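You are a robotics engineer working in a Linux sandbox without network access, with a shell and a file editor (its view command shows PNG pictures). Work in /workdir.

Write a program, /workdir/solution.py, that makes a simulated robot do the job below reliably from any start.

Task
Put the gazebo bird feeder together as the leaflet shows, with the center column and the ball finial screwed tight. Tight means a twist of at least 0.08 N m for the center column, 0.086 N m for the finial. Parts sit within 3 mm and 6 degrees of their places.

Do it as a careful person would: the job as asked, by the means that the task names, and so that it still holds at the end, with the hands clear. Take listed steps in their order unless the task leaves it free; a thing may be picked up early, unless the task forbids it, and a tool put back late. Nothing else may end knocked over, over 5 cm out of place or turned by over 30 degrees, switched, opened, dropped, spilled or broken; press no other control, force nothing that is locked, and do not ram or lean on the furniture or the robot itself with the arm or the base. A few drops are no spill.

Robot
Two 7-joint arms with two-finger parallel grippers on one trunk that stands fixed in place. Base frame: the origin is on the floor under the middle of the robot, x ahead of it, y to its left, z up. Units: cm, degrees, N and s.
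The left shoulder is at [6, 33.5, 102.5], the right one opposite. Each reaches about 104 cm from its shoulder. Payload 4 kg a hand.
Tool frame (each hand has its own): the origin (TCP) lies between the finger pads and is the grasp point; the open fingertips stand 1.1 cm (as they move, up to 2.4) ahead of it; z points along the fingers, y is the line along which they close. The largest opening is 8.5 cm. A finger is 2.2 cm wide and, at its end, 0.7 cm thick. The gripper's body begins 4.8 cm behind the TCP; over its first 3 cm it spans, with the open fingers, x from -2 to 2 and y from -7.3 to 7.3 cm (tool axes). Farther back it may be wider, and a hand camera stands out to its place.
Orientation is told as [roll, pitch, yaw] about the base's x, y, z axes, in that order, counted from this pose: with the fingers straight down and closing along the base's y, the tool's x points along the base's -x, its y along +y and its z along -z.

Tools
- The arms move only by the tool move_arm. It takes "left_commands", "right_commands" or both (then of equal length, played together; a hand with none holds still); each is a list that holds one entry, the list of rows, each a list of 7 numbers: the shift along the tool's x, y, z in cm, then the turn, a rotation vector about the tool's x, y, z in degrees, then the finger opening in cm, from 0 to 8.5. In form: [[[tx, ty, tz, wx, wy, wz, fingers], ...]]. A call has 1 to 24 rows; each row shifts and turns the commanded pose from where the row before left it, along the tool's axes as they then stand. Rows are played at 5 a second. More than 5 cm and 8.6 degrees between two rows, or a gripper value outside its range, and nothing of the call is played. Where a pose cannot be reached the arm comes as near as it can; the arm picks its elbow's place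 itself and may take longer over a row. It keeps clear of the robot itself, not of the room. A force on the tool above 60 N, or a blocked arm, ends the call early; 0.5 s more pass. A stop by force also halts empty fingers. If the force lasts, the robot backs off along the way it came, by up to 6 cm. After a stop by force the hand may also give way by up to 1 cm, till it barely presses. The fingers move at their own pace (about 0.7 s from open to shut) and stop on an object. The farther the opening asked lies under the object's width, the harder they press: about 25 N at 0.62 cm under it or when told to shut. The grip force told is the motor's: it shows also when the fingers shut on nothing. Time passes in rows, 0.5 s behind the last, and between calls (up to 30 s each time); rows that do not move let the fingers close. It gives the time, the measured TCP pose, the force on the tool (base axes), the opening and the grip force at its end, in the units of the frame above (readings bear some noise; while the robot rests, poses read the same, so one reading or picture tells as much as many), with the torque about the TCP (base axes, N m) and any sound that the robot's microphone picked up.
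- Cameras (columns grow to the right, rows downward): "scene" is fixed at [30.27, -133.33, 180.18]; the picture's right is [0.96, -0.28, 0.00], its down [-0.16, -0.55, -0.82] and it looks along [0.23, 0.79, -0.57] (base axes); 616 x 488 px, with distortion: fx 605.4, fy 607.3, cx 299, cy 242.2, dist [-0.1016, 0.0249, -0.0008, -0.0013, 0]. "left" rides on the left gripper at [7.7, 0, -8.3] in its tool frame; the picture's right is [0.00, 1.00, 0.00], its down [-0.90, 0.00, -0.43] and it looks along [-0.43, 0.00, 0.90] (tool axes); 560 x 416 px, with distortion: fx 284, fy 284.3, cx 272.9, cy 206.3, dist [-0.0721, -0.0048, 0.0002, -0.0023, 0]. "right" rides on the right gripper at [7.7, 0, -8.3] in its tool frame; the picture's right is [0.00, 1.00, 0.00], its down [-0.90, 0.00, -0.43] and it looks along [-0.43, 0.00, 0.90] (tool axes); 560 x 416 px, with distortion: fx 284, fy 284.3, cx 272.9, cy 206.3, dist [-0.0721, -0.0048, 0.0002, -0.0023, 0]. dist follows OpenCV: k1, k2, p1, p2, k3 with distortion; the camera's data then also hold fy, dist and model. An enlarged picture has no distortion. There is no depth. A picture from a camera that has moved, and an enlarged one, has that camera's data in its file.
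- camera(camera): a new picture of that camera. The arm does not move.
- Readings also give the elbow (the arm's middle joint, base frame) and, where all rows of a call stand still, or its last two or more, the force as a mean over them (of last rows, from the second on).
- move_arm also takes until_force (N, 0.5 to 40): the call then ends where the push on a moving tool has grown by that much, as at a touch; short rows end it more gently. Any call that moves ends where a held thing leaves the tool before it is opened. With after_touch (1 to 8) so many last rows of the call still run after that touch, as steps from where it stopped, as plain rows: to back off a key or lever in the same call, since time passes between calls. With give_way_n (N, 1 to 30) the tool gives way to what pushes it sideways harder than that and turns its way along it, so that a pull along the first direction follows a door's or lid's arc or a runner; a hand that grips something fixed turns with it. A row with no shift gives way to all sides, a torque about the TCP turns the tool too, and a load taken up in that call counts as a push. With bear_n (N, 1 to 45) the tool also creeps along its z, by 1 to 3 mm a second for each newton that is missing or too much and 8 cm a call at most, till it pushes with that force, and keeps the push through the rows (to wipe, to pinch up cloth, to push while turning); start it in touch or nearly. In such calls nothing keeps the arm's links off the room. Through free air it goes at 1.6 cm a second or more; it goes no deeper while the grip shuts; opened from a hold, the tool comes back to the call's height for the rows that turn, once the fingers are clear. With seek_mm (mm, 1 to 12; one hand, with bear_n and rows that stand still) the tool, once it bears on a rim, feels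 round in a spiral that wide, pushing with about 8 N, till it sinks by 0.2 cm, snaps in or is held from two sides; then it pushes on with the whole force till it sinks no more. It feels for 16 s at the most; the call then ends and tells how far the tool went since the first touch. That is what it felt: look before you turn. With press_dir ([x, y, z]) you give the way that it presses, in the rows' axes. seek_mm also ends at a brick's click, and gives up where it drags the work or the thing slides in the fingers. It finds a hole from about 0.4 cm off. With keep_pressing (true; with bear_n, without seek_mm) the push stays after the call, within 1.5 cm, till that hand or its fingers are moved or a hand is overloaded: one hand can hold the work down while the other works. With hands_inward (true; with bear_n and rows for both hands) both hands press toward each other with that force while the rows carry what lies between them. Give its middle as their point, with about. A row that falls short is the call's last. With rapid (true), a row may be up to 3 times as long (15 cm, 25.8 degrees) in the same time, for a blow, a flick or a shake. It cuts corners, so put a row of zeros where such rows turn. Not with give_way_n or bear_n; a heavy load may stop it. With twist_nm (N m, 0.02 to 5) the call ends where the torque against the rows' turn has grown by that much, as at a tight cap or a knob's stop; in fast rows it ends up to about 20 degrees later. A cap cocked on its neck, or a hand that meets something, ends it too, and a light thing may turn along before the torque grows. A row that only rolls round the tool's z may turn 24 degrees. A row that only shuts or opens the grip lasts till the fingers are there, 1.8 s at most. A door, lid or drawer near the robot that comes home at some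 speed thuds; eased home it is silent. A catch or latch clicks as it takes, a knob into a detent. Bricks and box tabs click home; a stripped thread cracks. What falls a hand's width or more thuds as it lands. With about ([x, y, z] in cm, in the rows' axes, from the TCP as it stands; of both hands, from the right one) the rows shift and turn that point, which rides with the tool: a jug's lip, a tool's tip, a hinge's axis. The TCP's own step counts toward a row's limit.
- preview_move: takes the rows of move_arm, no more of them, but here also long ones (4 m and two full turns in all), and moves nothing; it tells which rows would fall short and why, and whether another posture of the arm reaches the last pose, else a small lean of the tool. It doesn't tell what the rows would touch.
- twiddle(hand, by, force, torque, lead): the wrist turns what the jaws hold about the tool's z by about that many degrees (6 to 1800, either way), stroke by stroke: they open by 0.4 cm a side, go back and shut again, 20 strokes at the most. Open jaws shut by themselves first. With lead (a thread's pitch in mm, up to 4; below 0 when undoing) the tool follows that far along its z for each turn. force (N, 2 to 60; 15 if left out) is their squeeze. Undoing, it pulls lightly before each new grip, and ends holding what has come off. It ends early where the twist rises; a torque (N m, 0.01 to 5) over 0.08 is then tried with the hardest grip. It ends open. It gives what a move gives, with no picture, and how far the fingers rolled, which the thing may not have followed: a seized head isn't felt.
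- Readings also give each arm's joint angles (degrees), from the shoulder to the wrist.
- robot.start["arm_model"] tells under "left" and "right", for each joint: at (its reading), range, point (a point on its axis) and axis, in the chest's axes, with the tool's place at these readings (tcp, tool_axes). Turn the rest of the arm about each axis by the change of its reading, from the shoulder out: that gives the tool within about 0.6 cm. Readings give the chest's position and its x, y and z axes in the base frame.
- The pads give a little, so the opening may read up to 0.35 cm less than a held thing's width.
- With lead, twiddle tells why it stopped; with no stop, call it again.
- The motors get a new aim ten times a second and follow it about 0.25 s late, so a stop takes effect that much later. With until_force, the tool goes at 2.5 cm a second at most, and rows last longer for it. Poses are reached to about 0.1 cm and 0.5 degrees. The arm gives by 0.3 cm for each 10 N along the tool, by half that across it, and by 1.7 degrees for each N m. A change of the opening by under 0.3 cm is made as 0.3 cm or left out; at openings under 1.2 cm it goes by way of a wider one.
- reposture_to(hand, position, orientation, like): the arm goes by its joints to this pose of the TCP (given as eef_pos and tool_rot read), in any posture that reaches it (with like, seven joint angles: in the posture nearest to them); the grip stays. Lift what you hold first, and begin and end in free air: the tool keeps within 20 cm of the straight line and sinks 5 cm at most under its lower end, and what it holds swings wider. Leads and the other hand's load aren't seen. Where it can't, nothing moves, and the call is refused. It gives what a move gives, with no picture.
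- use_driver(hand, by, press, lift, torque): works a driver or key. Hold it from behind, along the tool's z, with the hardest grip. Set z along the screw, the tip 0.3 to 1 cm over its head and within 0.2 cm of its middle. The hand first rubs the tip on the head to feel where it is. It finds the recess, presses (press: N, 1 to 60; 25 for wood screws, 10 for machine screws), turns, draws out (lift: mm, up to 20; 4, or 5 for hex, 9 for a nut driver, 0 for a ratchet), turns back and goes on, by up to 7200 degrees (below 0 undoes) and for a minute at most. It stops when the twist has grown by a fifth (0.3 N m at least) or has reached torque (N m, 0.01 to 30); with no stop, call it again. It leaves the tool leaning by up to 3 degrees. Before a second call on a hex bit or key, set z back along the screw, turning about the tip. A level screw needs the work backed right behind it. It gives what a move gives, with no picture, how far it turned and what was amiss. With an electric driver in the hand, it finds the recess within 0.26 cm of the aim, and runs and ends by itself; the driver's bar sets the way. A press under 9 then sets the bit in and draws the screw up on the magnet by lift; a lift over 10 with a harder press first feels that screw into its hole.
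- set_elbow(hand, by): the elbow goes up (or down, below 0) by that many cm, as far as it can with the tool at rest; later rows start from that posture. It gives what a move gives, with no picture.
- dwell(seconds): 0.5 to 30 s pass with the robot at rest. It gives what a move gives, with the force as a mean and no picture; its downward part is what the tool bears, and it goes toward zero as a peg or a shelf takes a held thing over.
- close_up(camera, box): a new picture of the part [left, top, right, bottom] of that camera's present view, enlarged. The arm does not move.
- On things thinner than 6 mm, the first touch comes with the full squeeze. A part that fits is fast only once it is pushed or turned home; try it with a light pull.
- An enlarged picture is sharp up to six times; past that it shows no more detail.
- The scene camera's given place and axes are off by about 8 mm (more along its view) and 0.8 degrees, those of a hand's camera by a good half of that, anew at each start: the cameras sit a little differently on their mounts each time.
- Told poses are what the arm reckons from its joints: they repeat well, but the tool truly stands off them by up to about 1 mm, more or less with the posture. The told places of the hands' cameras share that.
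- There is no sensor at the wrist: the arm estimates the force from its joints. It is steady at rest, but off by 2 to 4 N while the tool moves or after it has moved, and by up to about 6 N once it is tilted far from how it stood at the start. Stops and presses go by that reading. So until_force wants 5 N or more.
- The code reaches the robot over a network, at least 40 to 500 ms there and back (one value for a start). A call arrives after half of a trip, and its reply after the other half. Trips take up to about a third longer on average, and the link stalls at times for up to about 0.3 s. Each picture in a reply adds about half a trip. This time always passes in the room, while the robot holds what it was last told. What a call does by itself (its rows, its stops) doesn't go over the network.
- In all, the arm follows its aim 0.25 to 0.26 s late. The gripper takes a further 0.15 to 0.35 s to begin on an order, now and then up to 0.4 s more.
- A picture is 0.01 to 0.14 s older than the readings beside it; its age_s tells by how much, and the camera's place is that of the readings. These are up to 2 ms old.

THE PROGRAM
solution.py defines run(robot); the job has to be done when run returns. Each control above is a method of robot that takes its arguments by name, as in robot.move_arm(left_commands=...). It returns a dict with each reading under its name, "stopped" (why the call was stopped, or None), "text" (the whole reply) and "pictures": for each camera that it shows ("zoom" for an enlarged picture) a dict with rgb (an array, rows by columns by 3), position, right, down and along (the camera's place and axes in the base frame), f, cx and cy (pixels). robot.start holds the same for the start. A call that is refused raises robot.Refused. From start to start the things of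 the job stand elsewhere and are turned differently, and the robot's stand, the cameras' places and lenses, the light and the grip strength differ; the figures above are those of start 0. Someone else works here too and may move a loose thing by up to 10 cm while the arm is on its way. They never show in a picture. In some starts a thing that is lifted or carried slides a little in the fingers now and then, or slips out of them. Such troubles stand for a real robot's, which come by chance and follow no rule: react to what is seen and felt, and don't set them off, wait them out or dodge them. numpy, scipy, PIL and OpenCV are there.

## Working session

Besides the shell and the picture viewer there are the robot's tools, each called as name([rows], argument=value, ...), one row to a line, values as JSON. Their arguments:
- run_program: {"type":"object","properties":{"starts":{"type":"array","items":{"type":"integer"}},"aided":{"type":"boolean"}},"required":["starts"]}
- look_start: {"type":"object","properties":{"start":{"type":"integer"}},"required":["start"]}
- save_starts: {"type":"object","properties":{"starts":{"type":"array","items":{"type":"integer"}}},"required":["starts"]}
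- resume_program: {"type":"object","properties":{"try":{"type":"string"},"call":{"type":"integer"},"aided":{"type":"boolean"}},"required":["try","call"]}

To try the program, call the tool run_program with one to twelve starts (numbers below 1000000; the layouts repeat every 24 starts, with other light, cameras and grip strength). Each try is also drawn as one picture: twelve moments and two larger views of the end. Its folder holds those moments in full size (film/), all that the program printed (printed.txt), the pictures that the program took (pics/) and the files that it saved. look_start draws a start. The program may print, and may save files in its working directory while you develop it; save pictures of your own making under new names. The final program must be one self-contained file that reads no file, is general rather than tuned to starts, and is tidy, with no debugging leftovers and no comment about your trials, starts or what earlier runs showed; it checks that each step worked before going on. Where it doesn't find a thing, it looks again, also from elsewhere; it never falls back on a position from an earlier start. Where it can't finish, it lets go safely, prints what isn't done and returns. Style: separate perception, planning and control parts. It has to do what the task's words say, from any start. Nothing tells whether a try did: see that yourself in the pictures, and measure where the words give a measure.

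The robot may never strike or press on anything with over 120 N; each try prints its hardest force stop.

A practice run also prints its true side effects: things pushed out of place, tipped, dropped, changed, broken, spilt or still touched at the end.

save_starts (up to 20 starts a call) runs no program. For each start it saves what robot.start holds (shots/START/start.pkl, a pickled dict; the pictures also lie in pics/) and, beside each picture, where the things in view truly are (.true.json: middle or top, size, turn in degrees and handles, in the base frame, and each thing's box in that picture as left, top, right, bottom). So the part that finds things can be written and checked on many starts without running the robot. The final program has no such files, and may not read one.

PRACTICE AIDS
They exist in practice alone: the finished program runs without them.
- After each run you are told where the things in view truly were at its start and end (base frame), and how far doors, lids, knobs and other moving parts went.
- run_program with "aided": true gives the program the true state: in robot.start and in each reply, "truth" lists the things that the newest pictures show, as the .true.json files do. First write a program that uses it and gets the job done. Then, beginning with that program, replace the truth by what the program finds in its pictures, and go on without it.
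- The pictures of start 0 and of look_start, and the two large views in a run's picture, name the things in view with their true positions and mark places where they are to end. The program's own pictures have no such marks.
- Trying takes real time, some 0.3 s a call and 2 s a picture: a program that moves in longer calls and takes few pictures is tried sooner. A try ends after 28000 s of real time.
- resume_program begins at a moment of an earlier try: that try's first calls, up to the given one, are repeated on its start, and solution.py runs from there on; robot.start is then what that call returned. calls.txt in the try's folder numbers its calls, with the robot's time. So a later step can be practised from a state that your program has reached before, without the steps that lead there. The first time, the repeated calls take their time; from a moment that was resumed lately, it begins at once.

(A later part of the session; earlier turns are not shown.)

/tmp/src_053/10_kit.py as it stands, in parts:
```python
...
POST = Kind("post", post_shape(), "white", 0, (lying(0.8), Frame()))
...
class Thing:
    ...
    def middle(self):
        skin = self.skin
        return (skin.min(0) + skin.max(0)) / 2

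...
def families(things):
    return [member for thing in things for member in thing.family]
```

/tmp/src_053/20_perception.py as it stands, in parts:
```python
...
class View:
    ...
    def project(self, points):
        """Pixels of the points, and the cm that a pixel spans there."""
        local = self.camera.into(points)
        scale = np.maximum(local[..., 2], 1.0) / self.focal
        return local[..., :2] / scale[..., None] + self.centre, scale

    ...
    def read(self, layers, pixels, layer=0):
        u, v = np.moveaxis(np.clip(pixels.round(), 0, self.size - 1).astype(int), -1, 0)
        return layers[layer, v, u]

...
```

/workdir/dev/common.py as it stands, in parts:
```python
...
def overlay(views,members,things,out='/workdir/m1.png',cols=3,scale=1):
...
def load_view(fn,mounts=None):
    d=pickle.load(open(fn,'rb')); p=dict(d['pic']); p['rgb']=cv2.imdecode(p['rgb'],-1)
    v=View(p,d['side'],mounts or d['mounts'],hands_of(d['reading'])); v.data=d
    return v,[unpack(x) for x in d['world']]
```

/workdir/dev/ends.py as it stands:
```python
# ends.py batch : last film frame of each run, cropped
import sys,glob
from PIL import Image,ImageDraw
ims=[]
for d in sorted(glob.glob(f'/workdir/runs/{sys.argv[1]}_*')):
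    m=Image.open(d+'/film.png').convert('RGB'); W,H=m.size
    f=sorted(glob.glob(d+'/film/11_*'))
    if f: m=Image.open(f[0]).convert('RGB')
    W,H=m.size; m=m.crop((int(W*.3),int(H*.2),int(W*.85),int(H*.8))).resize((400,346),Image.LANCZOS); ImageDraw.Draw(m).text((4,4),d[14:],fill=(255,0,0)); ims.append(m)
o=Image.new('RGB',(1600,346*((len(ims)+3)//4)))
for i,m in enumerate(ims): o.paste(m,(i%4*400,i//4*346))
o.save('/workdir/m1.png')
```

run_program(starts=[174,175,176,177,178,179,180,181])

```text
start 174: the program ran to its end; ended at 1837 s after 890 calls; force stops 0; side effects: none; picture: runs/054_start174/film.png
truly, at the start (base frame, cm): feeder base middle [74.9, 10.7, 75.3], turned 172.0 degrees; gazebo post middle [53.0, 33.9, 80.0], turned -90.0 degrees; gazebo post middle [53.0, 29.5, 80.0], turned -90.0 degrees; gazebo post middle [53.0, 25.1, 80.0], turned -90.0 degrees; shingle roof middle [78.0, 44.6, 78.7], turned -99.0 degrees; gazebo post middle [57.2, 33.9, 80.0], turned -90.0 degrees; gazebo post middle [57.2, 29.5, 80.0], turned -90.0 degrees; gazebo post middle [57.2, 25.1, 80.0], turned -90.0 degrees; eave ring middle [72.5, -24.4, 74.7], turned 175.0 degrees; seed tube middle [69.9, -7.2, 78.8], turned 109.0 degrees; gazebo railing middle [53.8, 0.0, 77.3], turned -89.0 degrees; gazebo railing middle [54.0, -6.2, 77.3], turned -89.0 degrees; gazebo railing middle [54.1, -12.4, 77.3], turned -89.0 degrees; gazebo railing middle [58.2, 0.1, 77.3], turned -89.0 degrees; gazebo railing middle [58.4, -6.1, 77.3], turned -89.0 degrees; gazebo railing middle [58.5, -12.3, 77.3], turned -89.0 degrees
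truly, at the end (base frame, cm): feeder base middle [68.9, 10.1, 75.3], turned 134.0 degrees; gazebo post middle [73.9, 5.0, 80.6], turned -60.0 degrees; gazebo post middle [75.9, 11.9, 80.6], turned -76.0 degrees; gazebo post middle [61.9, 8.3, 80.6], turned 14.0 degrees; shingle roof middle [68.9, 10.1, 90.1], turned -45.0 degrees; gazebo post middle [63.8, 15.3, 80.6], turned 29.0 degrees; gazebo post middle [66.9, 3.2, 80.6], turned -15.0 degrees; gazebo post middle [70.9, 17.0, 80.6], turned -16.0 degrees; eave ring middle [68.9, 10.1, 85.5], turned -166.0 degrees; seed tube middle [68.9, 10.1, 80.0], turned -158.0 degrees; gazebo railing middle [67.3, 16.1, 77.9], turned 14.0 degrees; gazebo railing middle [70.5, 4.0, 77.9], turned 15.0 degrees; gazebo railing middle [74.9, 8.4, 77.9], turned -106.0 degrees; gazebo railing middle [64.5, 5.7, 77.9], turned 135.0 degrees; gazebo railing middle [73.3, 14.5, 77.9], turned 134.0 degrees; gazebo railing middle [62.9, 11.7, 77.9], turned -105.0 degrees
The bird feeder is put together.

start 175: the program ran to its end; ended at 1886 s after 872 calls; force stops 0; side effects: none; picture: runs/054_start175/film.png
truly, at the start (base frame, cm): feeder base middle [72.6, 7.0, 75.3], turned 86.0 degrees; gazebo post middle [59.0, 32.8, 80.0], turned -90.0 degrees; gazebo post middle [59.0, 28.4, 80.0], turned -90.0 degrees; gazebo post middle [58.9, 24.0, 80.0], turned -90.0 degrees; shingle roof middle [88.5, 39.7, 78.7], turned 111.0 degrees; gazebo post middle [63.2, 32.8, 80.0], turned -90.0 degrees; gazebo post middle [63.2, 28.4, 80.0], turned -90.0 degrees; gazebo post middle [63.1, 24.0, 80.0], turned -90.0 degrees; eave ring middle [78.8, -29.2, 74.7], turned -163.0 degrees; seed tube middle [73.9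, -13.6, 78.8], turned 52.0 degrees; gazebo railing middle [57.1, -12.3, 77.3], turned -79.0 degrees; gazebo railing middle [58.3, -18.4, 77.3], turned -79.0 degrees; gazebo railing middle [59.5, -24.5, 77.3], turned -79.0 degrees; gazebo railing middle [61.4, -11.5, 77.3], turned -79.0 degrees; gazebo railing middle [62.6, -17.6, 77.3], turned -79.0 degrees; gazebo railing middle [63.8, -23.7, 77.3], turned -79.0 degrees
truly, at the end (base frame, cm): feeder base middle [65.8, 4.4, 75.3], turned -101.0 degrees; gazebo post middle [58.9, 2.2, 80.6], turned -176.0 degrees; gazebo post middle [60.4, 9.2, 80.6], turned -146.0 degrees; gazebo post middle [64.3, -2.7, 80.6], turned -162.0 degrees; shingle roof middle [65.9, 4.4, 90.1], turned 78.0 degrees; gazebo post middle [72.7, 6.7, 80.6], turned -162.0 degrees; gazebo post middle [67.3, 11.5, 80.6], turned -147.0 degrees; gazebo post middle [71.2, -0.3, 80.6], turned -131.0 degrees; eave ring middle [65.7, 4.4, 85.5], turned 138.0 degrees; seed tube middle [65.8, 4.5, 80.0], turned 22.0 degrees; gazebo railing middle [69.9, 9.1, 77.9], turned -41.0 degrees; gazebo railing middle [59.7, 5.7, 77.9], turned -101.0 degrees; gazebo railing middle [63.8, 10.3, 77.9], turned -161.0 degrees; gazebo railing middle [71.9, 3.2, 77.9], turned -102.0 degrees; gazebo railing middle [61.7, -0.3, 77.9], turned -42.0 degrees; gazebo railing middle [67.8, -1.5, 77.9], turned -161.0 degrees
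The bird feeder is put together.

start 176: the program ran to its end; ended at 2246 s after 1146 calls; force stops 0; side effects: none; picture: runs/054_start176/film.png
truly, at the start (base frame, cm): feeder base middle [68.9, 10.4, 75.3], turned -87.0 degrees; gazebo post middle [54.5, 38.0, 80.0], turned -98.0 degrees; gazebo post middle [53.9, 33.7, 80.0], turned -98.0 degrees; gazebo post middle [53.3, 29.3, 80.0], turned -98.0 degrees; shingle roof middle [74.9, 49.5, 78.7], turned 75.0 degrees; gazebo post middle [58.6, 37.5, 80.0], turned -98.0 degrees; gazebo post middle [58.1, 33.1, 80.0], turned -98.0 degrees; gazebo post middle [57.5, 28.7, 80.0], turned -98.0 degrees; eave ring middle [81.8, -30.2, 74.7], turned -20.0 degrees; seed tube middle [70.6, -9.7, 78.8], turned -70.0 degrees; gazebo railing middle [57.4, -9.6, 77.3], turned -103.0 degrees; gazebo railing middle [56.0, -15.6, 77.3], turned -103.0 degrees; gazebo railing middle [54.6, -21.7, 77.3], turned -103.0 degrees; gazebo railing middle [61.7, -10.5, 77.3], turned -103.0 degrees; gazebo railing middle [60.3, -16.6, 77.3], turned -103.0 degrees; gazebo railing middle [58.9, -22.6, 77.3], turned -103.0 degrees
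truly, at the end (base frame, cm): feeder base middle [61.9, 6.8, 75.3], turned -166.0 degrees; gazebo post middle [66.8, 1.5, 80.6], turned -17.0 degrees; gazebo post middle [57.0, 12.0, 80.6], turned -47.0 degrees; gazebo post middle [54.9, 5.1, 80.6], turned -17.0 degrees; shingle roof middle [61.8, 6.7, 90.1], turned 134.0 degrees; gazebo post middle [59.8, -0.2, 80.6], turned -16.0 degrees; gazebo post middle [68.8, 8.4, 80.6], turned -44.0 degrees; gazebo post middle [63.9, 13.6, 80.6], turned -17.0 degrees; eave ring middle [61.8, 6.8, 85.5], turned 13.0 degrees; seed tube middle [61.8, 6.7, 80.0], turned 45.0 degrees; gazebo railing middle [63.4, 0.7, 77.9], turned 14.0 degrees; gazebo railing middle [57.4, 2.4, 77.9], turned 134.0 degrees; gazebo railing middle [66.4, 11.1, 77.9], turned 134.0 degrees; gazebo railing middle [55.8, 8.5, 77.9], turned -106.0 degrees; gazebo railing middle [60.4, 12.8, 77.9], turned 14.0 degrees; gazebo railing middle [67.9, 5.0, 77.9], turned -106.0 degrees
Looking again, as the railing does not sit in its place.
Looking again, as the post met something on its way down.
Looking again, as the post does not go into its seat.
The bird feeder is put together.

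start 177: the program ran to its end; ended at 2044 s after 1007 calls; force stops 0; side effects: none; picture: runs/054_start177/film.png
truly, at the start (base frame, cm): feeder base middle [79.9, -5.3, 75.3], turned 178.0 degrees; gazebo post middle [56.4, 7.9, 80.0], turned -83.0 degrees; gazebo post middle [56.9, 3.5, 80.0], turned -83.0 degrees; gazebo post middle [57.5, -0.9, 80.0], turned -83.0 degrees; shingle roof middle [68.6, 32.1, 78.7], turned 72.0 degrees; gazebo post middle [60.5, 8.4, 80.0], turned -83.0 degrees; gazebo post middle [61.1, 4.0, 80.0], turned -83.0 degrees; gazebo post middle [61.7, -0.3, 80.0], turned -83.0 degrees; eave ring middle [78.8, -41.9, 74.7], turned 68.0 degrees; seed tube middle [73.7, -21.9, 78.8], turned 103.0 degrees; gazebo railing middle [58.8, -22.9, 77.3], turned -85.0 degrees; gazebo railing middle [59.3, -29.1, 77.3], turned -85.0 degrees; gazebo railing middle [59.8, -35.3, 77.3], turned -85.0 degrees; gazebo railing middle [63.2, -22.6, 77.3], turned -85.0 degrees; gazebo railing middle [63.7, -28.8, 77.3], turned -85.0 degrees; gazebo railing middle [64.2, -34.9, 77.3], turned -85.0 degrees
truly, at the end (base frame, cm): feeder base middle [72.6, -11.6, 75.3], turned 81.0 degrees; gazebo post middle [79.3, -9.1, 80.6], turned 155.0 degrees; gazebo post middle [65.8, -14.1, 80.6], turned 110.0 degrees; gazebo post middle [71.4, -18.8, 80.6], turned 65.0 degrees; shingle roof middle [72.5, -11.6, 90.1], turned -39.0 degrees; gazebo post middle [73.8, -4.5, 80.6], turned 170.0 degrees; gazebo post middle [67.1, -7.1, 80.6], turned 155.0 degrees; gazebo post middle [78.2, -16.2, 80.6], turned 155.0 degrees; eave ring middle [72.6, -11.7, 85.5], turned -40.0 degrees; seed tube middle [72.6, -11.6, 80.0], turned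 -82.0 degrees; gazebo railing middle [68.7, -16.5, 77.9], turned 141.0 degrees; gazebo railing middle [74.8, -17.5, 77.9], turned -159.0 degrees; gazebo railing middle [66.4, -10.6, 77.9], turned 81.0 degrees; gazebo railing middle [78.7, -12.6, 77.9], turned -99.0 degrees; gazebo railing middle [70.4, -5.8, 77.9], turned -159.0 degrees; gazebo railing middle [76.5, -6.8, 77.9], turned 141.0 degrees
Looking again, as the roof slipped out of the fingers.
The bird feeder is put together.

start 178: the program ran to its end; ended at 2068 s after 980 calls; force stops 0; side effects: none; picture: runs/054_start178/film.png
truly, at the start (base frame, cm): feeder base middle [71.8, 8.9, 75.3], turned 178.0 degrees; gazebo post middle [55.5, 35.5, 80.0], turned -62.0 degrees; gazebo post middle [57.6, 31.6, 80.0], turned -62.0 degrees; gazebo post middle [59.6, 27.7, 80.0], turned -62.0 degrees; shingle roof middle [81.0, 48.1, 78.7], turned -175.0 degrees; gazebo post middle [59.1, 37.5, 80.0], turned -62.0 degrees; gazebo post middle [61.2, 33.6, 80.0], turned -62.0 degrees; gazebo post middle [63.3, 29.8, 80.0], turned -62.0 degrees; eave ring middle [78.2, -29.6, 74.7], turned 0.0 degrees; seed tube middle [77.9, -13.9, 78.8], turned -142.0 degrees; gazebo railing middle [52.8, -8.5, 77.3], turned -86.0 degrees; gazebo railing middle [53.3, -14.7, 77.3], turned -86.0 degrees; gazebo railing middle [53.7, -20.9, 77.3], turned -86.0 degrees; gazebo railing middle [57.2, -8.2, 77.3], turned -86.0 degrees; gazebo railing middle [57.7, -14.4, 77.3], turned -86.0 degrees; gazebo railing middle [58.1, -20.6, 77.3], turned -86.0 degrees
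truly, at the end (base frame, cm): feeder base middle [61.2, 6.4, 75.3], turned 165.0 degrees; gazebo post middle [68.1, 4.5, 80.6], turned 44.0 degrees; gazebo post middle [63.0, -0.5, 80.6], turned 14.0 degrees; gazebo post middle [59.4, 13.4, 80.6], turned 45.0 degrees; shingle roof middle [61.2, 6.4, 90.1], turned -76.0 degrees; gazebo post middle [56.0, 1.4, 80.6], turned 45.0 degrees; gazebo post middle [66.3, 11.5, 80.6], turned 29.0 degrees; gazebo post middle [54.3, 8.4, 80.6], turned 74.0 degrees; eave ring middle [61.1, 6.4, 85.5], turned 44.0 degrees; seed tube middle [61.1, 6.4, 80.0], turned -18.0 degrees; gazebo railing middle [59.6, 0.4, 77.9], turned 165.0 degrees; gazebo railing middle [56.8, 10.9, 77.9], turned 45.0 degrees; gazebo railing middle [55.1, 4.8, 77.9], turned -75.0 degrees; gazebo railing middle [67.2, 8.0, 77.9], turned -75.0 degrees; gazebo railing middle [65.6, 2.0, 77.9], turned 45.0 degrees; gazebo railing middle [62.8, 12.5, 77.9], turned 165.0 degrees
Looking again, as the finial slipped out of the fingers.
The bird feeder is put together.

start 179: the program ran to its end; ended at 1854 s after 893 calls; force stops 0; side effects: none; picture: runs/054_start179/film.png
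truly, at the start (base frame, cm): feeder base middle [74.5, 7.8, 75.3], turned -175.0 degrees; gazebo post middle [53.7, 31.2, 80.0], turned -94.0 degrees; gazebo post middle [53.4, 26.8, 80.0], turned -94.0 degrees; gazebo post middle [53.1, 22.4, 80.0], turned -94.0 degrees; shingle roof middle [76.9, 36.7, 78.7], turned -60.0 degrees; gazebo post middle [57.9, 30.9, 80.0], turned -94.0 degrees; gazebo post middle [57.6, 26.5, 80.0], turned -94.0 degrees; gazebo post middle [57.3, 22.1, 80.0], turned -94.0 degrees; eave ring middle [77.6, -33.8, 74.7], turned -157.0 degrees; seed tube middle [76.7, -8.0, 78.8], turned -30.0 degrees; gazebo railing middle [52.9, -13.9, 77.3], turned -81.0 degrees; gazebo railing middle [53.8, -20.0, 77.3], turned -81.0 degrees; gazebo railing middle [54.8, -26.1, 77.3], turned -81.0 degrees; gazebo railing middle [57.2, -13.2, 77.3], turned -81.0 degrees; gazebo railing middle [58.2, -19.3, 77.3], turned -81.0 degrees; gazebo railing middle [59.1, -25.4, 77.3], turned -81.0 degrees
truly, at the end (base frame, cm): feeder base middle [62.3, 0.6, 75.3], turned -142.0 degrees; gazebo post middle [63.2, -6.5, 80.6], turned 97.0 degrees; gazebo post middle [61.4, 7.8, 80.6], turned 52.0 degrees; gazebo post middle [69.0, -2.2, 80.6], turned 68.0 degrees; shingle roof middle [62.4, 0.6, 90.1], turned 98.0 degrees; gazebo post middle [68.0, 5.0, 80.6], turned 40.0 degrees; gazebo post middle [56.6, -3.8, 80.6], turned 56.0 degrees; gazebo post middle [55.6, 3.4, 80.6], turned 68.0 degrees; eave ring middle [62.3, 0.5, 85.5], turned 37.0 degrees; seed tube middle [62.2, 0.6, 80.0], turned 148.0 degrees; gazebo railing middle [64.6, 6.4, 77.9], turned 158.0 degrees; gazebo railing middle [66.1, -4.3, 77.9], turned 38.0 degrees; gazebo railing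 middle [56.1, -0.3, 77.9], turned 98.0 degrees; gazebo railing middle [58.4, 5.5, 77.9], turned 38.0 degrees; gazebo railing middle [68.5, 1.5, 77.9], turned 98.0 degrees; gazebo railing middle [60.0, -5.2, 77.9], turned -22.0 degrees
The bird feeder is put together.

start 180: the program ran to its end; ended at 1714 s after 886 calls; force stops 0; side effects: none; picture: runs/054_start180/film.png
truly, at the start (base frame, cm): feeder base middle [68.0, 4.2, 75.3], turned -96.0 degrees; gazebo post middle [52.1, 31.6, 80.0], turned -89.0 degrees; gazebo post middle [52.2, 27.2, 80.0], turned -89.0 degrees; gazebo post middle [52.3, 22.8, 80.0], turned -89.0 degrees; shingle roof middle [78.3, 39.2, 78.7], turned 102.0 degrees; gazebo post middle [56.3, 31.7, 80.0], turned -89.0 degrees; gazebo post middle [56.4, 27.3, 80.0], turned -89.0 degrees; gazebo post middle [56.5, 22.9, 80.0], turned -89.0 degrees; eave ring middle [78.4, -36.4, 74.7], turned -101.0 degrees; seed tube middle [85.0, -1.7, 78.8], turned 100.0 degrees; gazebo railing middle [54.6, -14.8, 77.3], turned -67.0 degrees; gazebo railing middle [57.0, -20.5, 77.3], turned -67.0 degrees; gazebo railing middle [59.5, -26.2, 77.3], turned -67.0 degrees; gazebo railing middle [58.6, -13.0, 77.3], turned -67.0 degrees; gazebo railing middle [61.1, -18.7, 77.3], turned -67.0 degrees; gazebo railing middle [63.5, -24.4, 77.3], turned -67.0 degrees
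truly, at the end (base frame, cm): feeder base middle [61.1, 1.3, 75.3], turned 121.0 degrees; gazebo post middle [68.3, 1.4, 80.6], turned -120.0 degrees; gazebo post middle [53.9, 1.1, 80.6], turned -134.0 degrees; gazebo post middle [64.6, 7.6, 80.6], turned -120.0 degrees; shingle roof middle [61.0, 1.2, 90.1], turned -58.0 degrees; gazebo post middle [57.6, -5.0, 80.6], turned -178.0 degrees; gazebo post middle [57.4, 7.5, 80.6], turned -149.0 degrees; gazebo post middle [64.8, -4.9, 80.6], turned -135.0 degrees; eave ring middle [61.1, 1.3, 85.5], turned -119.0 degrees; seed tube middle [61.1, 1.3, 80.0], turned 89.0 degrees; gazebo railing middle [61.0, 7.5, 77.9], turned 1.0 degrees; gazebo railing middle [61.3, -5.0, 77.9], turned 2.0 degrees; gazebo railing middle [55.6, 4.3, 77.9], turned -119.0 degrees; gazebo railing middle [55.8, -2.0, 77.9], turned -59.0 degrees; gazebo railing middle [66.5, 4.5, 77.9], turned -59.0 degrees; gazebo railing middle [66.6, -1.7, 77.9], turned -119.0 degrees
The bird feeder is put together.

start 181: the program ran to its end; ended at 1812 s after 903 calls; force stops 0; side effects: none; picture: runs/054_start181/film.png
truly, at the start (base frame, cm): feeder base middle [70.3, 3.8, 75.3], turned -173.0 degrees; gazebo post middle [56.0, 30.8, 80.0], turned -86.0 degrees; gazebo post middle [56.2, 26.4, 80.0], turned -86.0 degrees; gazebo post middle [56.5, 22.0, 80.0], turned -86.0 degrees; shingle roof middle [78.1, 28.3, 78.7], turned -84.0 degrees; gazebo post middle [60.2, 31.0, 80.0], turned -86.0 degrees; gazebo post middle [60.4, 26.6, 80.0], turned -86.0 degrees; gazebo post middle [60.7, 22.2, 80.0], turned -86.0 degrees; eave ring middle [96.3, -26.6, 74.7], turned 60.0 degrees; seed tube middle [78.9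, -15.5, 78.8], turned 141.0 degrees; gazebo railing middle [52.7, -15.7, 77.3], turned -81.0 degrees; gazebo railing middle [53.6, -21.9, 77.3], turned -81.0 degrees; gazebo railing middle [54.6, -28.0, 77.3], turned -81.0 degrees; gazebo railing middle [57.0, -15.1, 77.3], turned -81.0 degrees; gazebo railing middle [58.0, -21.2, 77.3], turned -81.0 degrees; gazebo railing middle [58.9, -27.3, 77.3], turned -81.0 degrees
truly, at the end (base frame, cm): feeder base middle [62.7, 0.7, 75.3], turned -20.0 degrees; gazebo post middle [68.3, 5.3, 80.6], turned -140.0 degrees; gazebo post middle [55.9, 3.2, 80.6], turned -141.0 degrees; gazebo post middle [64.0, -6.4, 80.6], turned -140.0 degrees; shingle roof middle [62.6, 0.6, 90.1], turned -140.0 degrees; gazebo post middle [57.1, -4.0, 80.6], turned 176.0 degrees; gazebo post middle [69.5, -1.8, 80.6], turned -125.0 degrees; gazebo post middle [61.4, 7.8, 80.6], turned -140.0 degrees; eave ring middle [62.7, 0.7, 85.5], turned -20.0 degrees; seed tube middle [62.7, 0.6, 80.0], turned 107.0 degrees; gazebo railing middle [64.8, 6.6, 77.9], turned -20.0 degrees; gazebo railing middle [68.9, 1.8, 77.9], turned -80.0 degrees; gazebo railing middle [58.6, 5.5, 77.9], turned -140.0 degrees; gazebo railing middle [60.6, -5.2, 77.9], turned -20.0 degrees; gazebo railing middle [66.8, -4.1, 77.9], turned -140.0 degrees; gazebo railing middle [56.5, -0.4, 77.9], turned 100.0 degrees
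The bird feeder is put together.
```

```bash
cd /workdir; for d in runs/054_*; do echo -n "${d:14} "; grep "INSPECT \(finial\|center\)" $d/log.txt | awk '{printf "%s%s ", substr($2,1,1), ($2=="center")?$6:$5} END {print ""}' | tr -d ']'; done; python3 dev/ends.py 054; grep -n "MISHAP\|^# \(recover\|put_down\|set_aside\|fit_part\)" runs/054_start176/log.txt | cut -c1-110 | sed -n 1,40p
```

```text
174 c0.41 c0.157 c0.037 c0.031 c0.043 f0.494 f0.315 f0.165 f0.047 f-0.023 f-0.044 f-0.062 
175 c0.501 c0.212 c0.038 c0.066 c0.034 f0.533 f0.338 f0.137 f0.07 f-0.05 f-0.05 f-0.04 
176 c0.501 c0.182 c0.047 c0.028 c0.019 f0.593 f0.398 f0.191 f0.106 f0.008 f-0.035 f-0.032 
177 c0.573 c0.265 c0.088 c0.083 c0.048 f0.653 f0.44 f0.278 f0.066 f0.117 f-0.015 f0.074 
178 c0.584 c0.279 c0.138 c0.16 f0.645 f0.464 f0.251 f0.058 f0.037 f0.079 
179 c0.491 c0.197 c0.061 c0.048 c0.058 f0.569 f0.381 f0.234 f0.097 f-0.007 f0.041 f0.038 
180 c0.493 c0.187 c0.064 c0.054 c0.059 f0.563 f0.323 f0.125 f0.054 f-0.052 f-0.019 f-0.047 
181 c0.513 c0.225 c0.067 c0.063 c0.065 f0.538 f0.33 f0.147 f0.069 f-0.037 f-0.049 f-0.042 
98:# fit_part center column | call 53 real 297
256:# fit_part seed tube | call 186 real 483
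306:# fit_part railing | call 223 real 538
360:# fit_part railing | call 264 real 603
414:# fit_part railing | call 305 real 670
468:!!! MISHAP the railing does not sit in its place | call 347
469:# recover | call 347 real 746
552:# fit_part railing | call 416 real 905
559:# fit_part railing | call 418 real 918
600:# fit_part railing | call 446 real 957
649:# fit_part railing | call 482 real 1018
706:# fit_part post | call 526 real 1099
754:# fit_part post | call 561 real 1161
801:# fit_part post | call 595 real 1215
840:# fit_part post | call 621 real 1261
879:# fit_part post | call 647 real 1301
919:# fit_part post | call 674 real 1346
946:!!! MISHAP the post met something on its way down | call 695
947:# recover | call 695 real 1381
974:# fit_part post | call 713 real 1418
1098:!!! MISHAP the post does not go into its seat | call 796
1099:# recover | call 796 real 1573
1127:# put_down | call 815 real 1609
1139:# fit_part post | call 825 real 1628
1188:# fit_part eave ring | call 858 real 1689
1236:# fit_part roof | call 893 real 1750
1280:# fit_part finial | call 924 real 1820
```

View /workdir/m1.png

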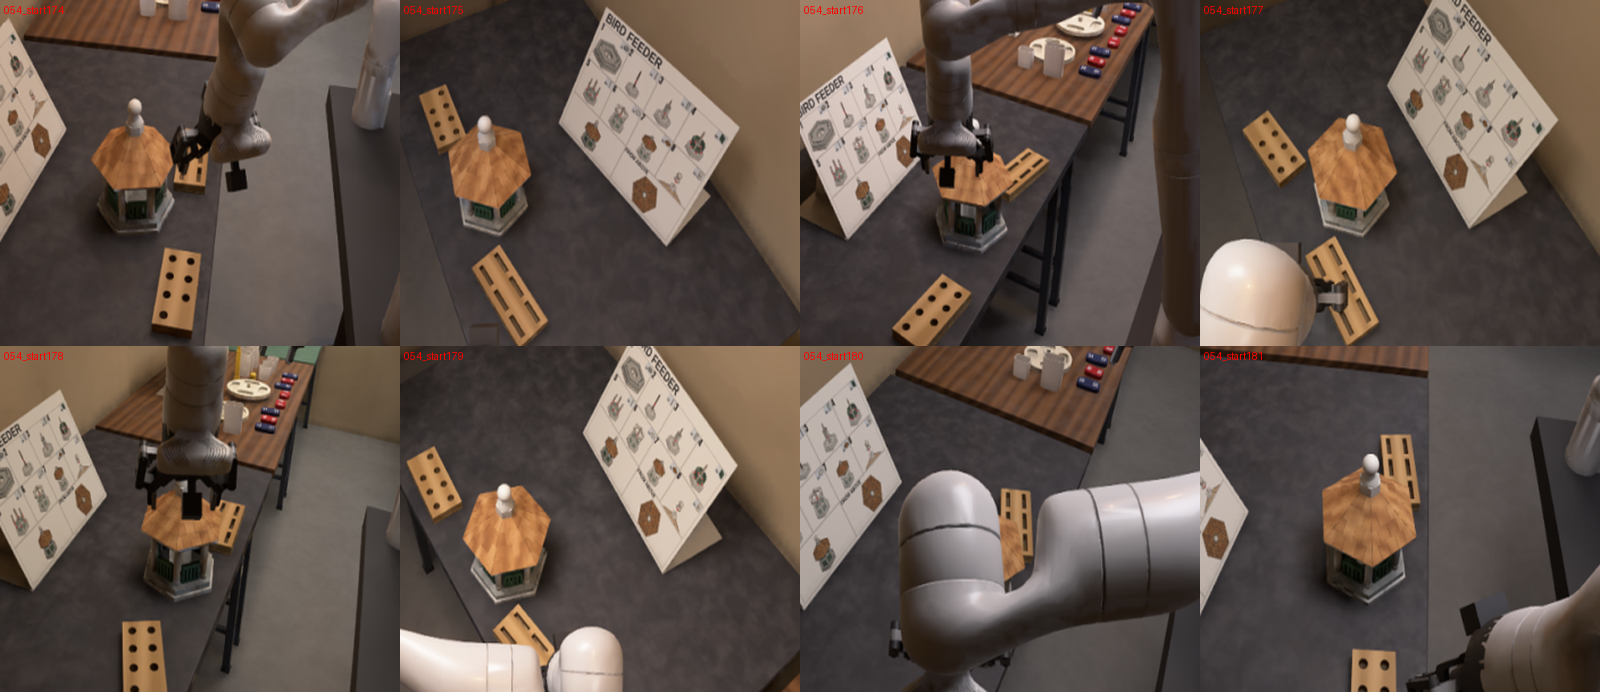

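```bash
cd /workdir; sed -n 444,468p runs/054_start176/log.txt | cut -c1-200 | grep -v " look "; grep "fallen\|  find" runs/054_start176/log.txt | tail -6 | cut -c1-150; sed -n 552,558p runs/054_start176/log.txt | cut -c1-200; echo; sed -n 930,946p runs/054_start176/log.txt | cut -c1-190| grep -v " look "; sed -n 975,1098p runs/054_start176/log.txt | grep "TRY\|track post" | cut -c1-150 | head -12
```

```text
333    l 10r [55.85  9.11 87.33] 52/32.9/0.3 F [ 0. -2. -1.] Tz 0.44 g 0.88 40 q [  56   46   24   84   20   55 -103] t 690.2  
334    l set_elbow [55.87  9.08 87.35] 52/33.0/0.3 F [ 0. -1. -1.] Tz 0.34 g 0.88 40 q [  51   45   14   84   28   58 -109] t 691.4  [('left hand out of reach, approached as far as the arm can', 'row 
# insert | call 334 real 724
  track base [62.04  6.68 73.96] yaw -8.2 lean [ 0.  -0.1] moved [ 0.13 -0.08  0.02] [-0.   0.  -0.1] sup ['0.92/436', '0.86/752'] 
  track railing [57.05 10.77 81.7 ] yaw 52.0 lean [ 0.1 -0.6] moved [-0.02  0.12  0.16] [ 0.4 -0.1  0. ] sup ['1.00/16', '0.94/31'] 
337    l 2r [55.92  8.96 86.7 ] 52/32.8/-0.3 F [ 1. -0.  1.] Tz 0.47 g 0.88 40 q [  51   45   14   84   28   56 -110] t 693.7  
338    l 8r [55.94  8.85 82.88] 52/32.4/-0.1 F [ 2. -1. -1.] Tz 0.49 g 0.88 40 q [  51   49   14   85   28   53 -112] t 695.9  
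  track base [62.03  6.7  73.98] yaw -8.3 lean [ 0.  -0.1] moved [-0.01  0.02  0.02] [-0.   0.  -0.1] sup ['0.92/413', '0.85/707'] 
  track railing [57.09 10.49 77.2 ] yaw 52.0 lean [0.2 0.2] moved [-0.02  0.02 -0.01] [-0.1  0.1  0. ] sup ['1.00/15', '0.87/30'] 
341    l 1r [55.95  8.84 82.89] 52/32.5/-0.1 F [ 1. -1. -1.] Tz 0.42 g 0.88 39 q [  51   49   14   85   28   53 -112] t 697.8  
342    l 5r [55.97  8.95 82.4 ] 51/32.8/-0.2 F [ 1. -0.  0.] Tz 0.34 g 0.88 39 q [  51   49   14   86   28   52 -112] t 699.4  
343    l 13r [55.97  8.82 81.08] 52/33.1/-0.2 F [ 1. -0.  0.] Tz 0.56 g 0.88 40 q [  51   50   14   86   30   51 -114] t 702.7 stopped in row 13 (left hand): FORCE 
  TRY railing [0.02 0.07 0.24] -0.1 [ 0.4 -0.1] True
344    l 1r [55.97  8.83 81.08] 52/33.1/-0.2 F [ 1. -0.  0.] Tz 0.57 g 1.6 0 q [  51   50   14   86   30   51 -114] t 704.2  
345    l 8r [53.57  5.91 87.  ] 52/33.1/-0.3 F [ 1. -1. -1.] Tz 0.21 g 1.6 0 q [  54   45   13   83   28   60 -113] t 706.4  
# inspect | call 345 real 743
  track base [62.02  6.7  74.01] yaw -8.1 lean [ 0.  -0.1] moved [-0.01 -0.01  0.03] [0.  0.  0.2] sup ['0.93/523', '0.85/730'] 
  track railing [57.13 10.53 75.58] yaw -128.4 lean [ 0.1 -0.1] moved [ 0.01 -0.01  0.12] [-0.   0.1 -0.2] sup ['0.88/43', '0.69/84'] 
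!!! MISHAP the railing does not sit in its place | call 347
  find eave ring [ 81.34 -30.28  74.04] yaw 39.8 lean [-0. -0.] 0.8653846153846154 
  find seed tube [70.45 -9.7  73.93] yaw 5.6 lean [-0. -0.] 0.772785622593068 
  find finial [65.66 31.4  75.83] yaw 22.1 lean [ 21.5 -52.9] 0.7735849056603774 
  find railing [57.54 11.38 74.02] yaw 51.0 lean [ 0. -0.] 0.5214521452145214 
  fallen railing [57.12 10.41 75.5 ] yaw -127.8 lean [ 0.1 -0.1] tilt 0 sup 0.31  | call 374
  fallen railing [57.21 10.64 75.21] yaw -128.5 lean [ 0.  -0.1] tilt 0 sup 0.67  | call 416
# fit_part railing | call 416 real 905
# inspect | call 416 real 905
417    look l 757.2
418    look r 866.8
  track base [61.94  6.88 73.97] yaw -8.1 lean [ 0.  -0.1] moved [-0.13  0.1  -0.05] [ 0.  -0.  -0.1] sup ['0.90/772', '0.88/723'] 
  track railing [57.04 10.8  75.13] yaw -128.4 lean [-0.  0.] moved [ 0.    0.07 -0.03] [-0.1 -0.  -0.3] sup ['0.96/81', '0.90/81'] 
  INSPECT railing [-0.055, -0.041, -0.045] [ 0.1 -0.1 -0.3]

683    l 2r [57.97 32.86 83.75] 67/30.4/0.2 F [ 2. -0.  0.] Tz 0.41 g 3.04 0 q [ 35  43  27  99  19  39 -96] t 1363.5  
684    l 1r [57.98 32.86 83.76] 67/29.9/0.4 F [ 2. -0. -0.] Tz 0.39 g 1.6 40 q [ 34  43  27  98  19  39 -96] t 1364.9  
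685    l 7r [57.96 32.86 87.32] 67/29.9/0.4 F [ 1. -1. -2.] Tz 0.38 g 1.6 40 q [ 34  39  27  97  19  44 -94] t 1366.9  
686    l 11r [64.93 23.27 88.51] 53/30.0/0.1 F [ 1.  0. -1.] Tz 0.29 g 1.6 40 q [ 36  44  22  83  19  48 -86] t 1372.3  
687    l 12r [70.82 13.17 94.43] 45/29.8/0.3 F [ 0. -1. -3.] Tz 0.42 g 1.6 40 q [ 37  50  18  56  16  66 -77] t 1375.3  
688    l 11r [ 67.91   3.03 100.12] 38/30.2/0.0 F [ 1.  0. -2.] Tz 0.25 g 1.6 39 q [ 44  50  16  46  17  76 -75] t 1378.1  
689    l 9r [64.68  0.09 91.35] 38/30.2/0.0 F [ 2. -0. -1.] Tz 0.37 g 1.6 40 q [ 49  52  15  58  19  66 -85] t 1380.5  
# insert | call 689 real 1371
  track base [62.07  6.88 73.97] yaw -7.8 lean [ 0.1 -0.1] moved [-0.07  0.01  0.  ] [ 0.  0. -0.] sup ['0.83/755', '0.86/1039'] 
  track post [65.06  0.38 82.29] yaw -127.4 lean [-0.6 -0.5] moved [0.1  0.08 0.02] [ 0.3 -0.4  0. ] sup ['0.80/10', '0.43/42'] 
692    l 1r [64.99  0.2  91.01] 37/32.0/0.3 F [ 1. -0. -1.] Tz 0.53 g 1.56 40 q [ 50  53  16  58  20  64 -86] t 1383.9  
693    l 2r [64.85  0.17 90.36] 38/32.9/0.6 F [ 2. -1.  0.] Tz 0.55 g 1.56 40 q [ 50  54  17  58  21  64 -87] t 1384.9  
694    l 9r [64.92  0.16 89.73] 38/33.1/0.2 F [ 2. -1.  0.] Tz 0.33 g 1.56 39 q [ 51  54  17  59  21  63 -88] t 1386.5 stopped in row 5 (left hand): FORCE 
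695    l 8r [64.93  0.21 89.74] 38/32.6/0.3 F [ 0. -1. -0.] Tz 0.45 g 1.56 40 q [ 50  54  17  59  21  63 -87] t 1387.6 stopped in row 3 (left hand): FORCE 
!!! MISHAP the post met something on its way down | call 695
  TRY post [ 0.03 31.32 27.2 ] 28.9 [-26.2  40.6] False
  track post [65.07  0.26 82.41] yaw -125.3 lean [-0.9 -0.4] moved [ 0.16  0.06 -0.03] [ 0.5 -0.7  0. ] sup ['0.60/10', '0.91/43'] 
  track post [64.73  0.24 77.34] yaw -125.4 lean [ 0.1 -0.4] moved [ 0.05  0.03 -0.  ] [ 0.3 -0.3 -0. ] sup ['0.50/10', '0.95/43'] 
  TRY post [ 0.04 -0.08  1.9 ] 2.4 [ 0.  -0.3] False
  track post [64.88  0.22 77.77] yaw -125.4 lean [ 0.1 -0.3] moved [0.   0.01 0.  ] [ 0.  0. -0.] sup ['0.50/10', '0.98/43'] 
  TRY post [ 0.06 -0.07  1.91] 2.5 [0.2 0.4] False
  track post [64.8   0.13 77.79] yaw -125.4 lean [0.4 0.5] moved [-0.04 -0.03 -0.  ] [-0.1  0.1  0. ] sup ['0.40/10', '0.98/44'] 
  TRY post [ 0.06 -0.01  1.88] 2.4 [ 0.2 -0.2] False
  track post [64.86  0.17 77.81] yaw -125.4 lean [ 0.3 -0.2] moved [0.   0.   0.02] [-0.   0.1  0. ] sup ['0.40/10', '0.91/43'] 
  TRY post [-0.04  0.01  1.91] 2.6 [-0.3 -0.5] False
  track post [64.72  0.16 77.8 ] yaw -125.2 lean [ 0.  -0.2] moved [0.01 0.01 0.01] [ 0.1 -0.1 -0. ] sup ['0.40/10', '0.93/43'] 
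  TRY post [0.06 0.02 1.88] 2.6 [ 0.  -0.2] False
```

```bash
cd /workdir; sed -n 985,1016p runs/054_start176/log.txt | cut -c1-150 | grep -v "track base"; sed -n 1127,1187p runs/054_start176/log.txt | grep "^#\|track post\|TRY" | cut -c1-170; cat dev/ov.py | head -20
```

```text
722    look r 867.8
  track post [65.07  0.26 82.41] yaw -125.3 lean [-0.9 -0.4] moved [ 0.16  0.06 -0.03] [ 0.5 -0.7  0. ] sup ['0.60/10', '0.91/43'] 
723    l 2r [64.79  0.3  90.36] 40/31.8/0.2 F [ 1. -1. -1.] Tz 0.3 g 1.56 40 q [ 44  53   3  57  32  68 -94] t 1454.1  
724    l 9r [64.79  0.21 86.03] 40/31.4/0.7 F [ 1. -0. -1.] Tz 0.47 g 1.56 40 q [ 44  56   3  59  32  65 -96] t 1456.6  
725    look l 286.3
726    look r 867.8
  track post [64.73  0.24 77.34] yaw -125.4 lean [ 0.1 -0.4] moved [ 0.05  0.03 -0.  ] [ 0.3 -0.3 -0. ] sup ['0.50/10', '0.95/43'] 
727    l 1r [64.79  0.19 85.81] 40/31.4/0.7 F [ 0. -1. -1.] Tz 0.5 g 1.56 40 q [ 44  57   3  59  32  64 -96] t 1458.8  
728    l 5r [64.87  0.11 85.78] 40/31.4/0.5 F [ 0. -1.  2.] Tz 0.36 g 1.56 40 q [ 44  57   3  58  32  64 -96] t 1460.4  
729    l 15r [64.88  0.09 85.78] 40/31.4/0.7 F [ 0.  0. -1.] Tz 0.28 g 1.56 40 q [ 44  57   3  58  32  65 -96] t 1462.0 stopped in row 5 (left hand): 
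  TRY post [ 0.04 -0.08  1.9 ] 2.4 [ 0.  -0.3] False
730    l 5r [64.93  0.19 86.46] 40/31.4/0.6 F [ 2. -0. -3.] Tz 0.3 g 1.56 40 q [ 44  56   3  58  32  65 -95] t 1463.6  
731    look l 292.3
732    look r 867.8
  track post [64.88  0.22 77.77] yaw -125.4 lean [ 0.1 -0.3] moved [0.   0.01 0.  ] [ 0.  0. -0.] sup ['0.50/10', '0.98/43'] 
733    l 5r [64.8   0.21 85.84] 40/30.8/0.3 F [ 0. -0. -1.] Tz 0.36 g 1.56 40 q [ 44  56   3  59  31  64 -96] t 1466.6  
734    l 5r [64.94  0.16 85.79] 40/30.7/0.3 F [-1. -1.  4.] Tz 0.34 g 1.56 40 q [ 44  56   3  58  31  64 -95] t 1468.2  
735    l 15r [64.94  0.18 85.79] 40/30.8/0.3 F [ 0. -1. -1.] Tz 0.24 g 1.56 40 q [ 44  56   3  59  31  64 -95] t 1469.8 stopped in row 5 (left hand): 
  TRY post [ 0.06 -0.07  1.91] 2.5 [0.2 0.4] False
736    l 5r [64.92  0.24 86.49] 40/30.8/0.2 F [ 0. -1. -2.] Tz 0.31 g 1.56 40 q [ 44  56   3  59  31  65 -95] t 1471.4  
737    look l 290.6
738    look r 867.8
  track post [64.8   0.13 77.79] yaw -125.4 lean [0.4 0.5] moved [-0.04 -0.03 -0.  ] [-0.1  0.1  0. ] sup ['0.40/10', '0.98/44'] 
739    l 5r [64.96  0.2  85.81] 40/31.4/0.7 F [ 0. -1. -1.] Tz 0.47 g 1.56 40 q [ 44  57   4  58  31  65 -95] t 1474.5  
740    l 5r [64.98  0.17 85.78] 40/31.5/0.7 F [-1. -0.  4.] Tz 0.45 g 1.56 40 q [ 44  57   4  58  31  65 -95] t 1476.2  
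741    l 15r [64.97  0.16 85.78] 40/31.4/0.7 F [ 0. -0. -0.] Tz 0.45 g 1.56 40 q [ 44  57   4  58  31  65 -95] t 1477.8 stopped in row 5 (left hand): 
  TRY post [ 0.06 -0.01  1.88] 2.4 [ 0.2 -0.2] False
742    l 5r [64.95  0.17 86.48] 40/31.4/0.6 F [ 1. -0. -3.] Tz 0.21 g 1.56 40 q [ 44  56   4  58  31  65 -95] t 1479.4  
# put_down | call 815 real 1609
  track post [56.05 56.09 77.54] yaw -65.2 lean [ 0.3 -0.1] moved [-0.    0.   -0.01] [-0.1 -0.   0. ] sup ['0.82/11', '0.00/0'] 
# fit_part post | call 825 real 1628
# approach left post [56.07 56.02 74.  ] yaw 0.0 lean [ 0. -0.] pick 90/30.0/-0.0 place [64.61  0.05 84.2 ] 37/29.9/0.2 cost 0.9 | call 825 real 1629
  track post [56.01 56.78 74.04] yaw 2.2 lean [-0.  0.] moved [-0.06  0.76  0.04] [-0.  -0.   2.2] sup ['1.00/15'] 
# insert | call 839 real 1660
  track post [64.59  0.16 82.43] yaw -52.5 lean [1.  0.7] moved [-0.16 -0.05 -0.  ] [-0.6  0.9 -0. ] sup ['0.70/10', '0.89/44'] 
  track post [64.7   0.05 77.32] yaw -52.5 lean [0.3 0.3] moved [-0.11 -0.06  0.02] [-0.1  0.2 -0. ] sup ['0.80/10', '0.82/45'] 
  TRY post [-0.03 -0.    1.48] 15.2 [-0.  -0.3] False
  track post [64.79  0.24 77.4 ] yaw -52.5 lean [ 0.1 -0.4] moved [-0.02  0.01  0.04] [ 0.1 -0.1 -0. ] sup ['0.80/10', '0.86/44'] 
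  TRY post [ 0.   -0.04  0.14] 15.3 [-0.4  0.1] True
# inspect | call 856 real 1687
  track post [64.75  0.23 75.24] yaw -7.8 lean [ 0.3 -0.3] moved [-0.07  0.01 -0.08] [ 0.2  0.1 -0. ] sup ['1.00/10', '0.97/58'] 
# ov.py run n [n..] : overlay the world (as believed at each picture) on the pictures; RAW=1 for none, SC=scale
exec(open('/workdir/dev/common.py').read())
run=sys.argv[1]; ims=[]; sc=float(os.environ.get('SC',1))
for n in sys.argv[2:]:
    v,w=load_view(f'/workdir/runs/{run}/v{int(n):04d}.pkl')
    if not w: w=[unpack(x) for x in pickle.load(open(sorted(glob.glob(f'/workdir/runs/{run}/s*.pkl'))[0],'rb'))['world']]; v,_=load_view(f'/workdir/runs/{run}/v{int(n):04d}.pkl',pickle.load(open(sorted(glob.glob(f'/workdir/runs/{run}/s*.pkl'))[0],'rb'))['mounts'])
    if os.environ.get('RAW'): im=Image.fromarray(cv2.resize(cv2.imdecode(v.data['pic']['rgb'],-1),None,fx=sc,fy=sc,interpolation=cv2.INTER_CUBIC))
    else:
        overlay([v],families(w),families(w),'/tmp/o.png',scale=sc); im=Image.open('/tmp/o.png').copy()
        print(n,v.size,[(t.kind.name,'%.2f/%d'%s) for t in families(w) for s in [support([t],[v],families(w))] if s[1]])
    ims.append(im)
cols=min(int(os.environ.get('COLS',2)),len(ims));W=max(m.width for m in ims);H=max(m.height for m in ims)
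o=Image.new('RGB',(W*cols,H*((len(ims)+cols-1)//cols)))
for i,m in enumerate(ims): o.paste(m,((i%cols)*W,(i//cols)*H))
o.save('/workdir/m1.png')
```

```bash
cd /workdir; cat > /tmp/o1.py <<'E'
exec(open('/workdir/dev/common.py').read())
vs=[load_view(f'/workdir/runs/054_start176/v{n:04d}.pkl') for n in (731,732)]
w=vs[1][1]; post=[t for t in w if t.kind is POST][0]
ims=[]
for v,_ in vs:
    overlay([v],[post],families(w),'/tmp/o.png',scale=2.5); m=Image.open('/tmp/o.png').copy()
    c=v.project(post.middle[None])[0][0]*2.5; ims.append(m.crop((int(c[0]-330),int(c[1]-330),int(c[0]+330),int(c[1]+330))))
o=Image.new('RGB',(1320,660)); [o.paste(m,(660*i,0)) for i,m in enumerate(ims)]; o.save('/workdir/m1.png')
E
python3 /tmp/o1.py
```

```text
(no output)
```

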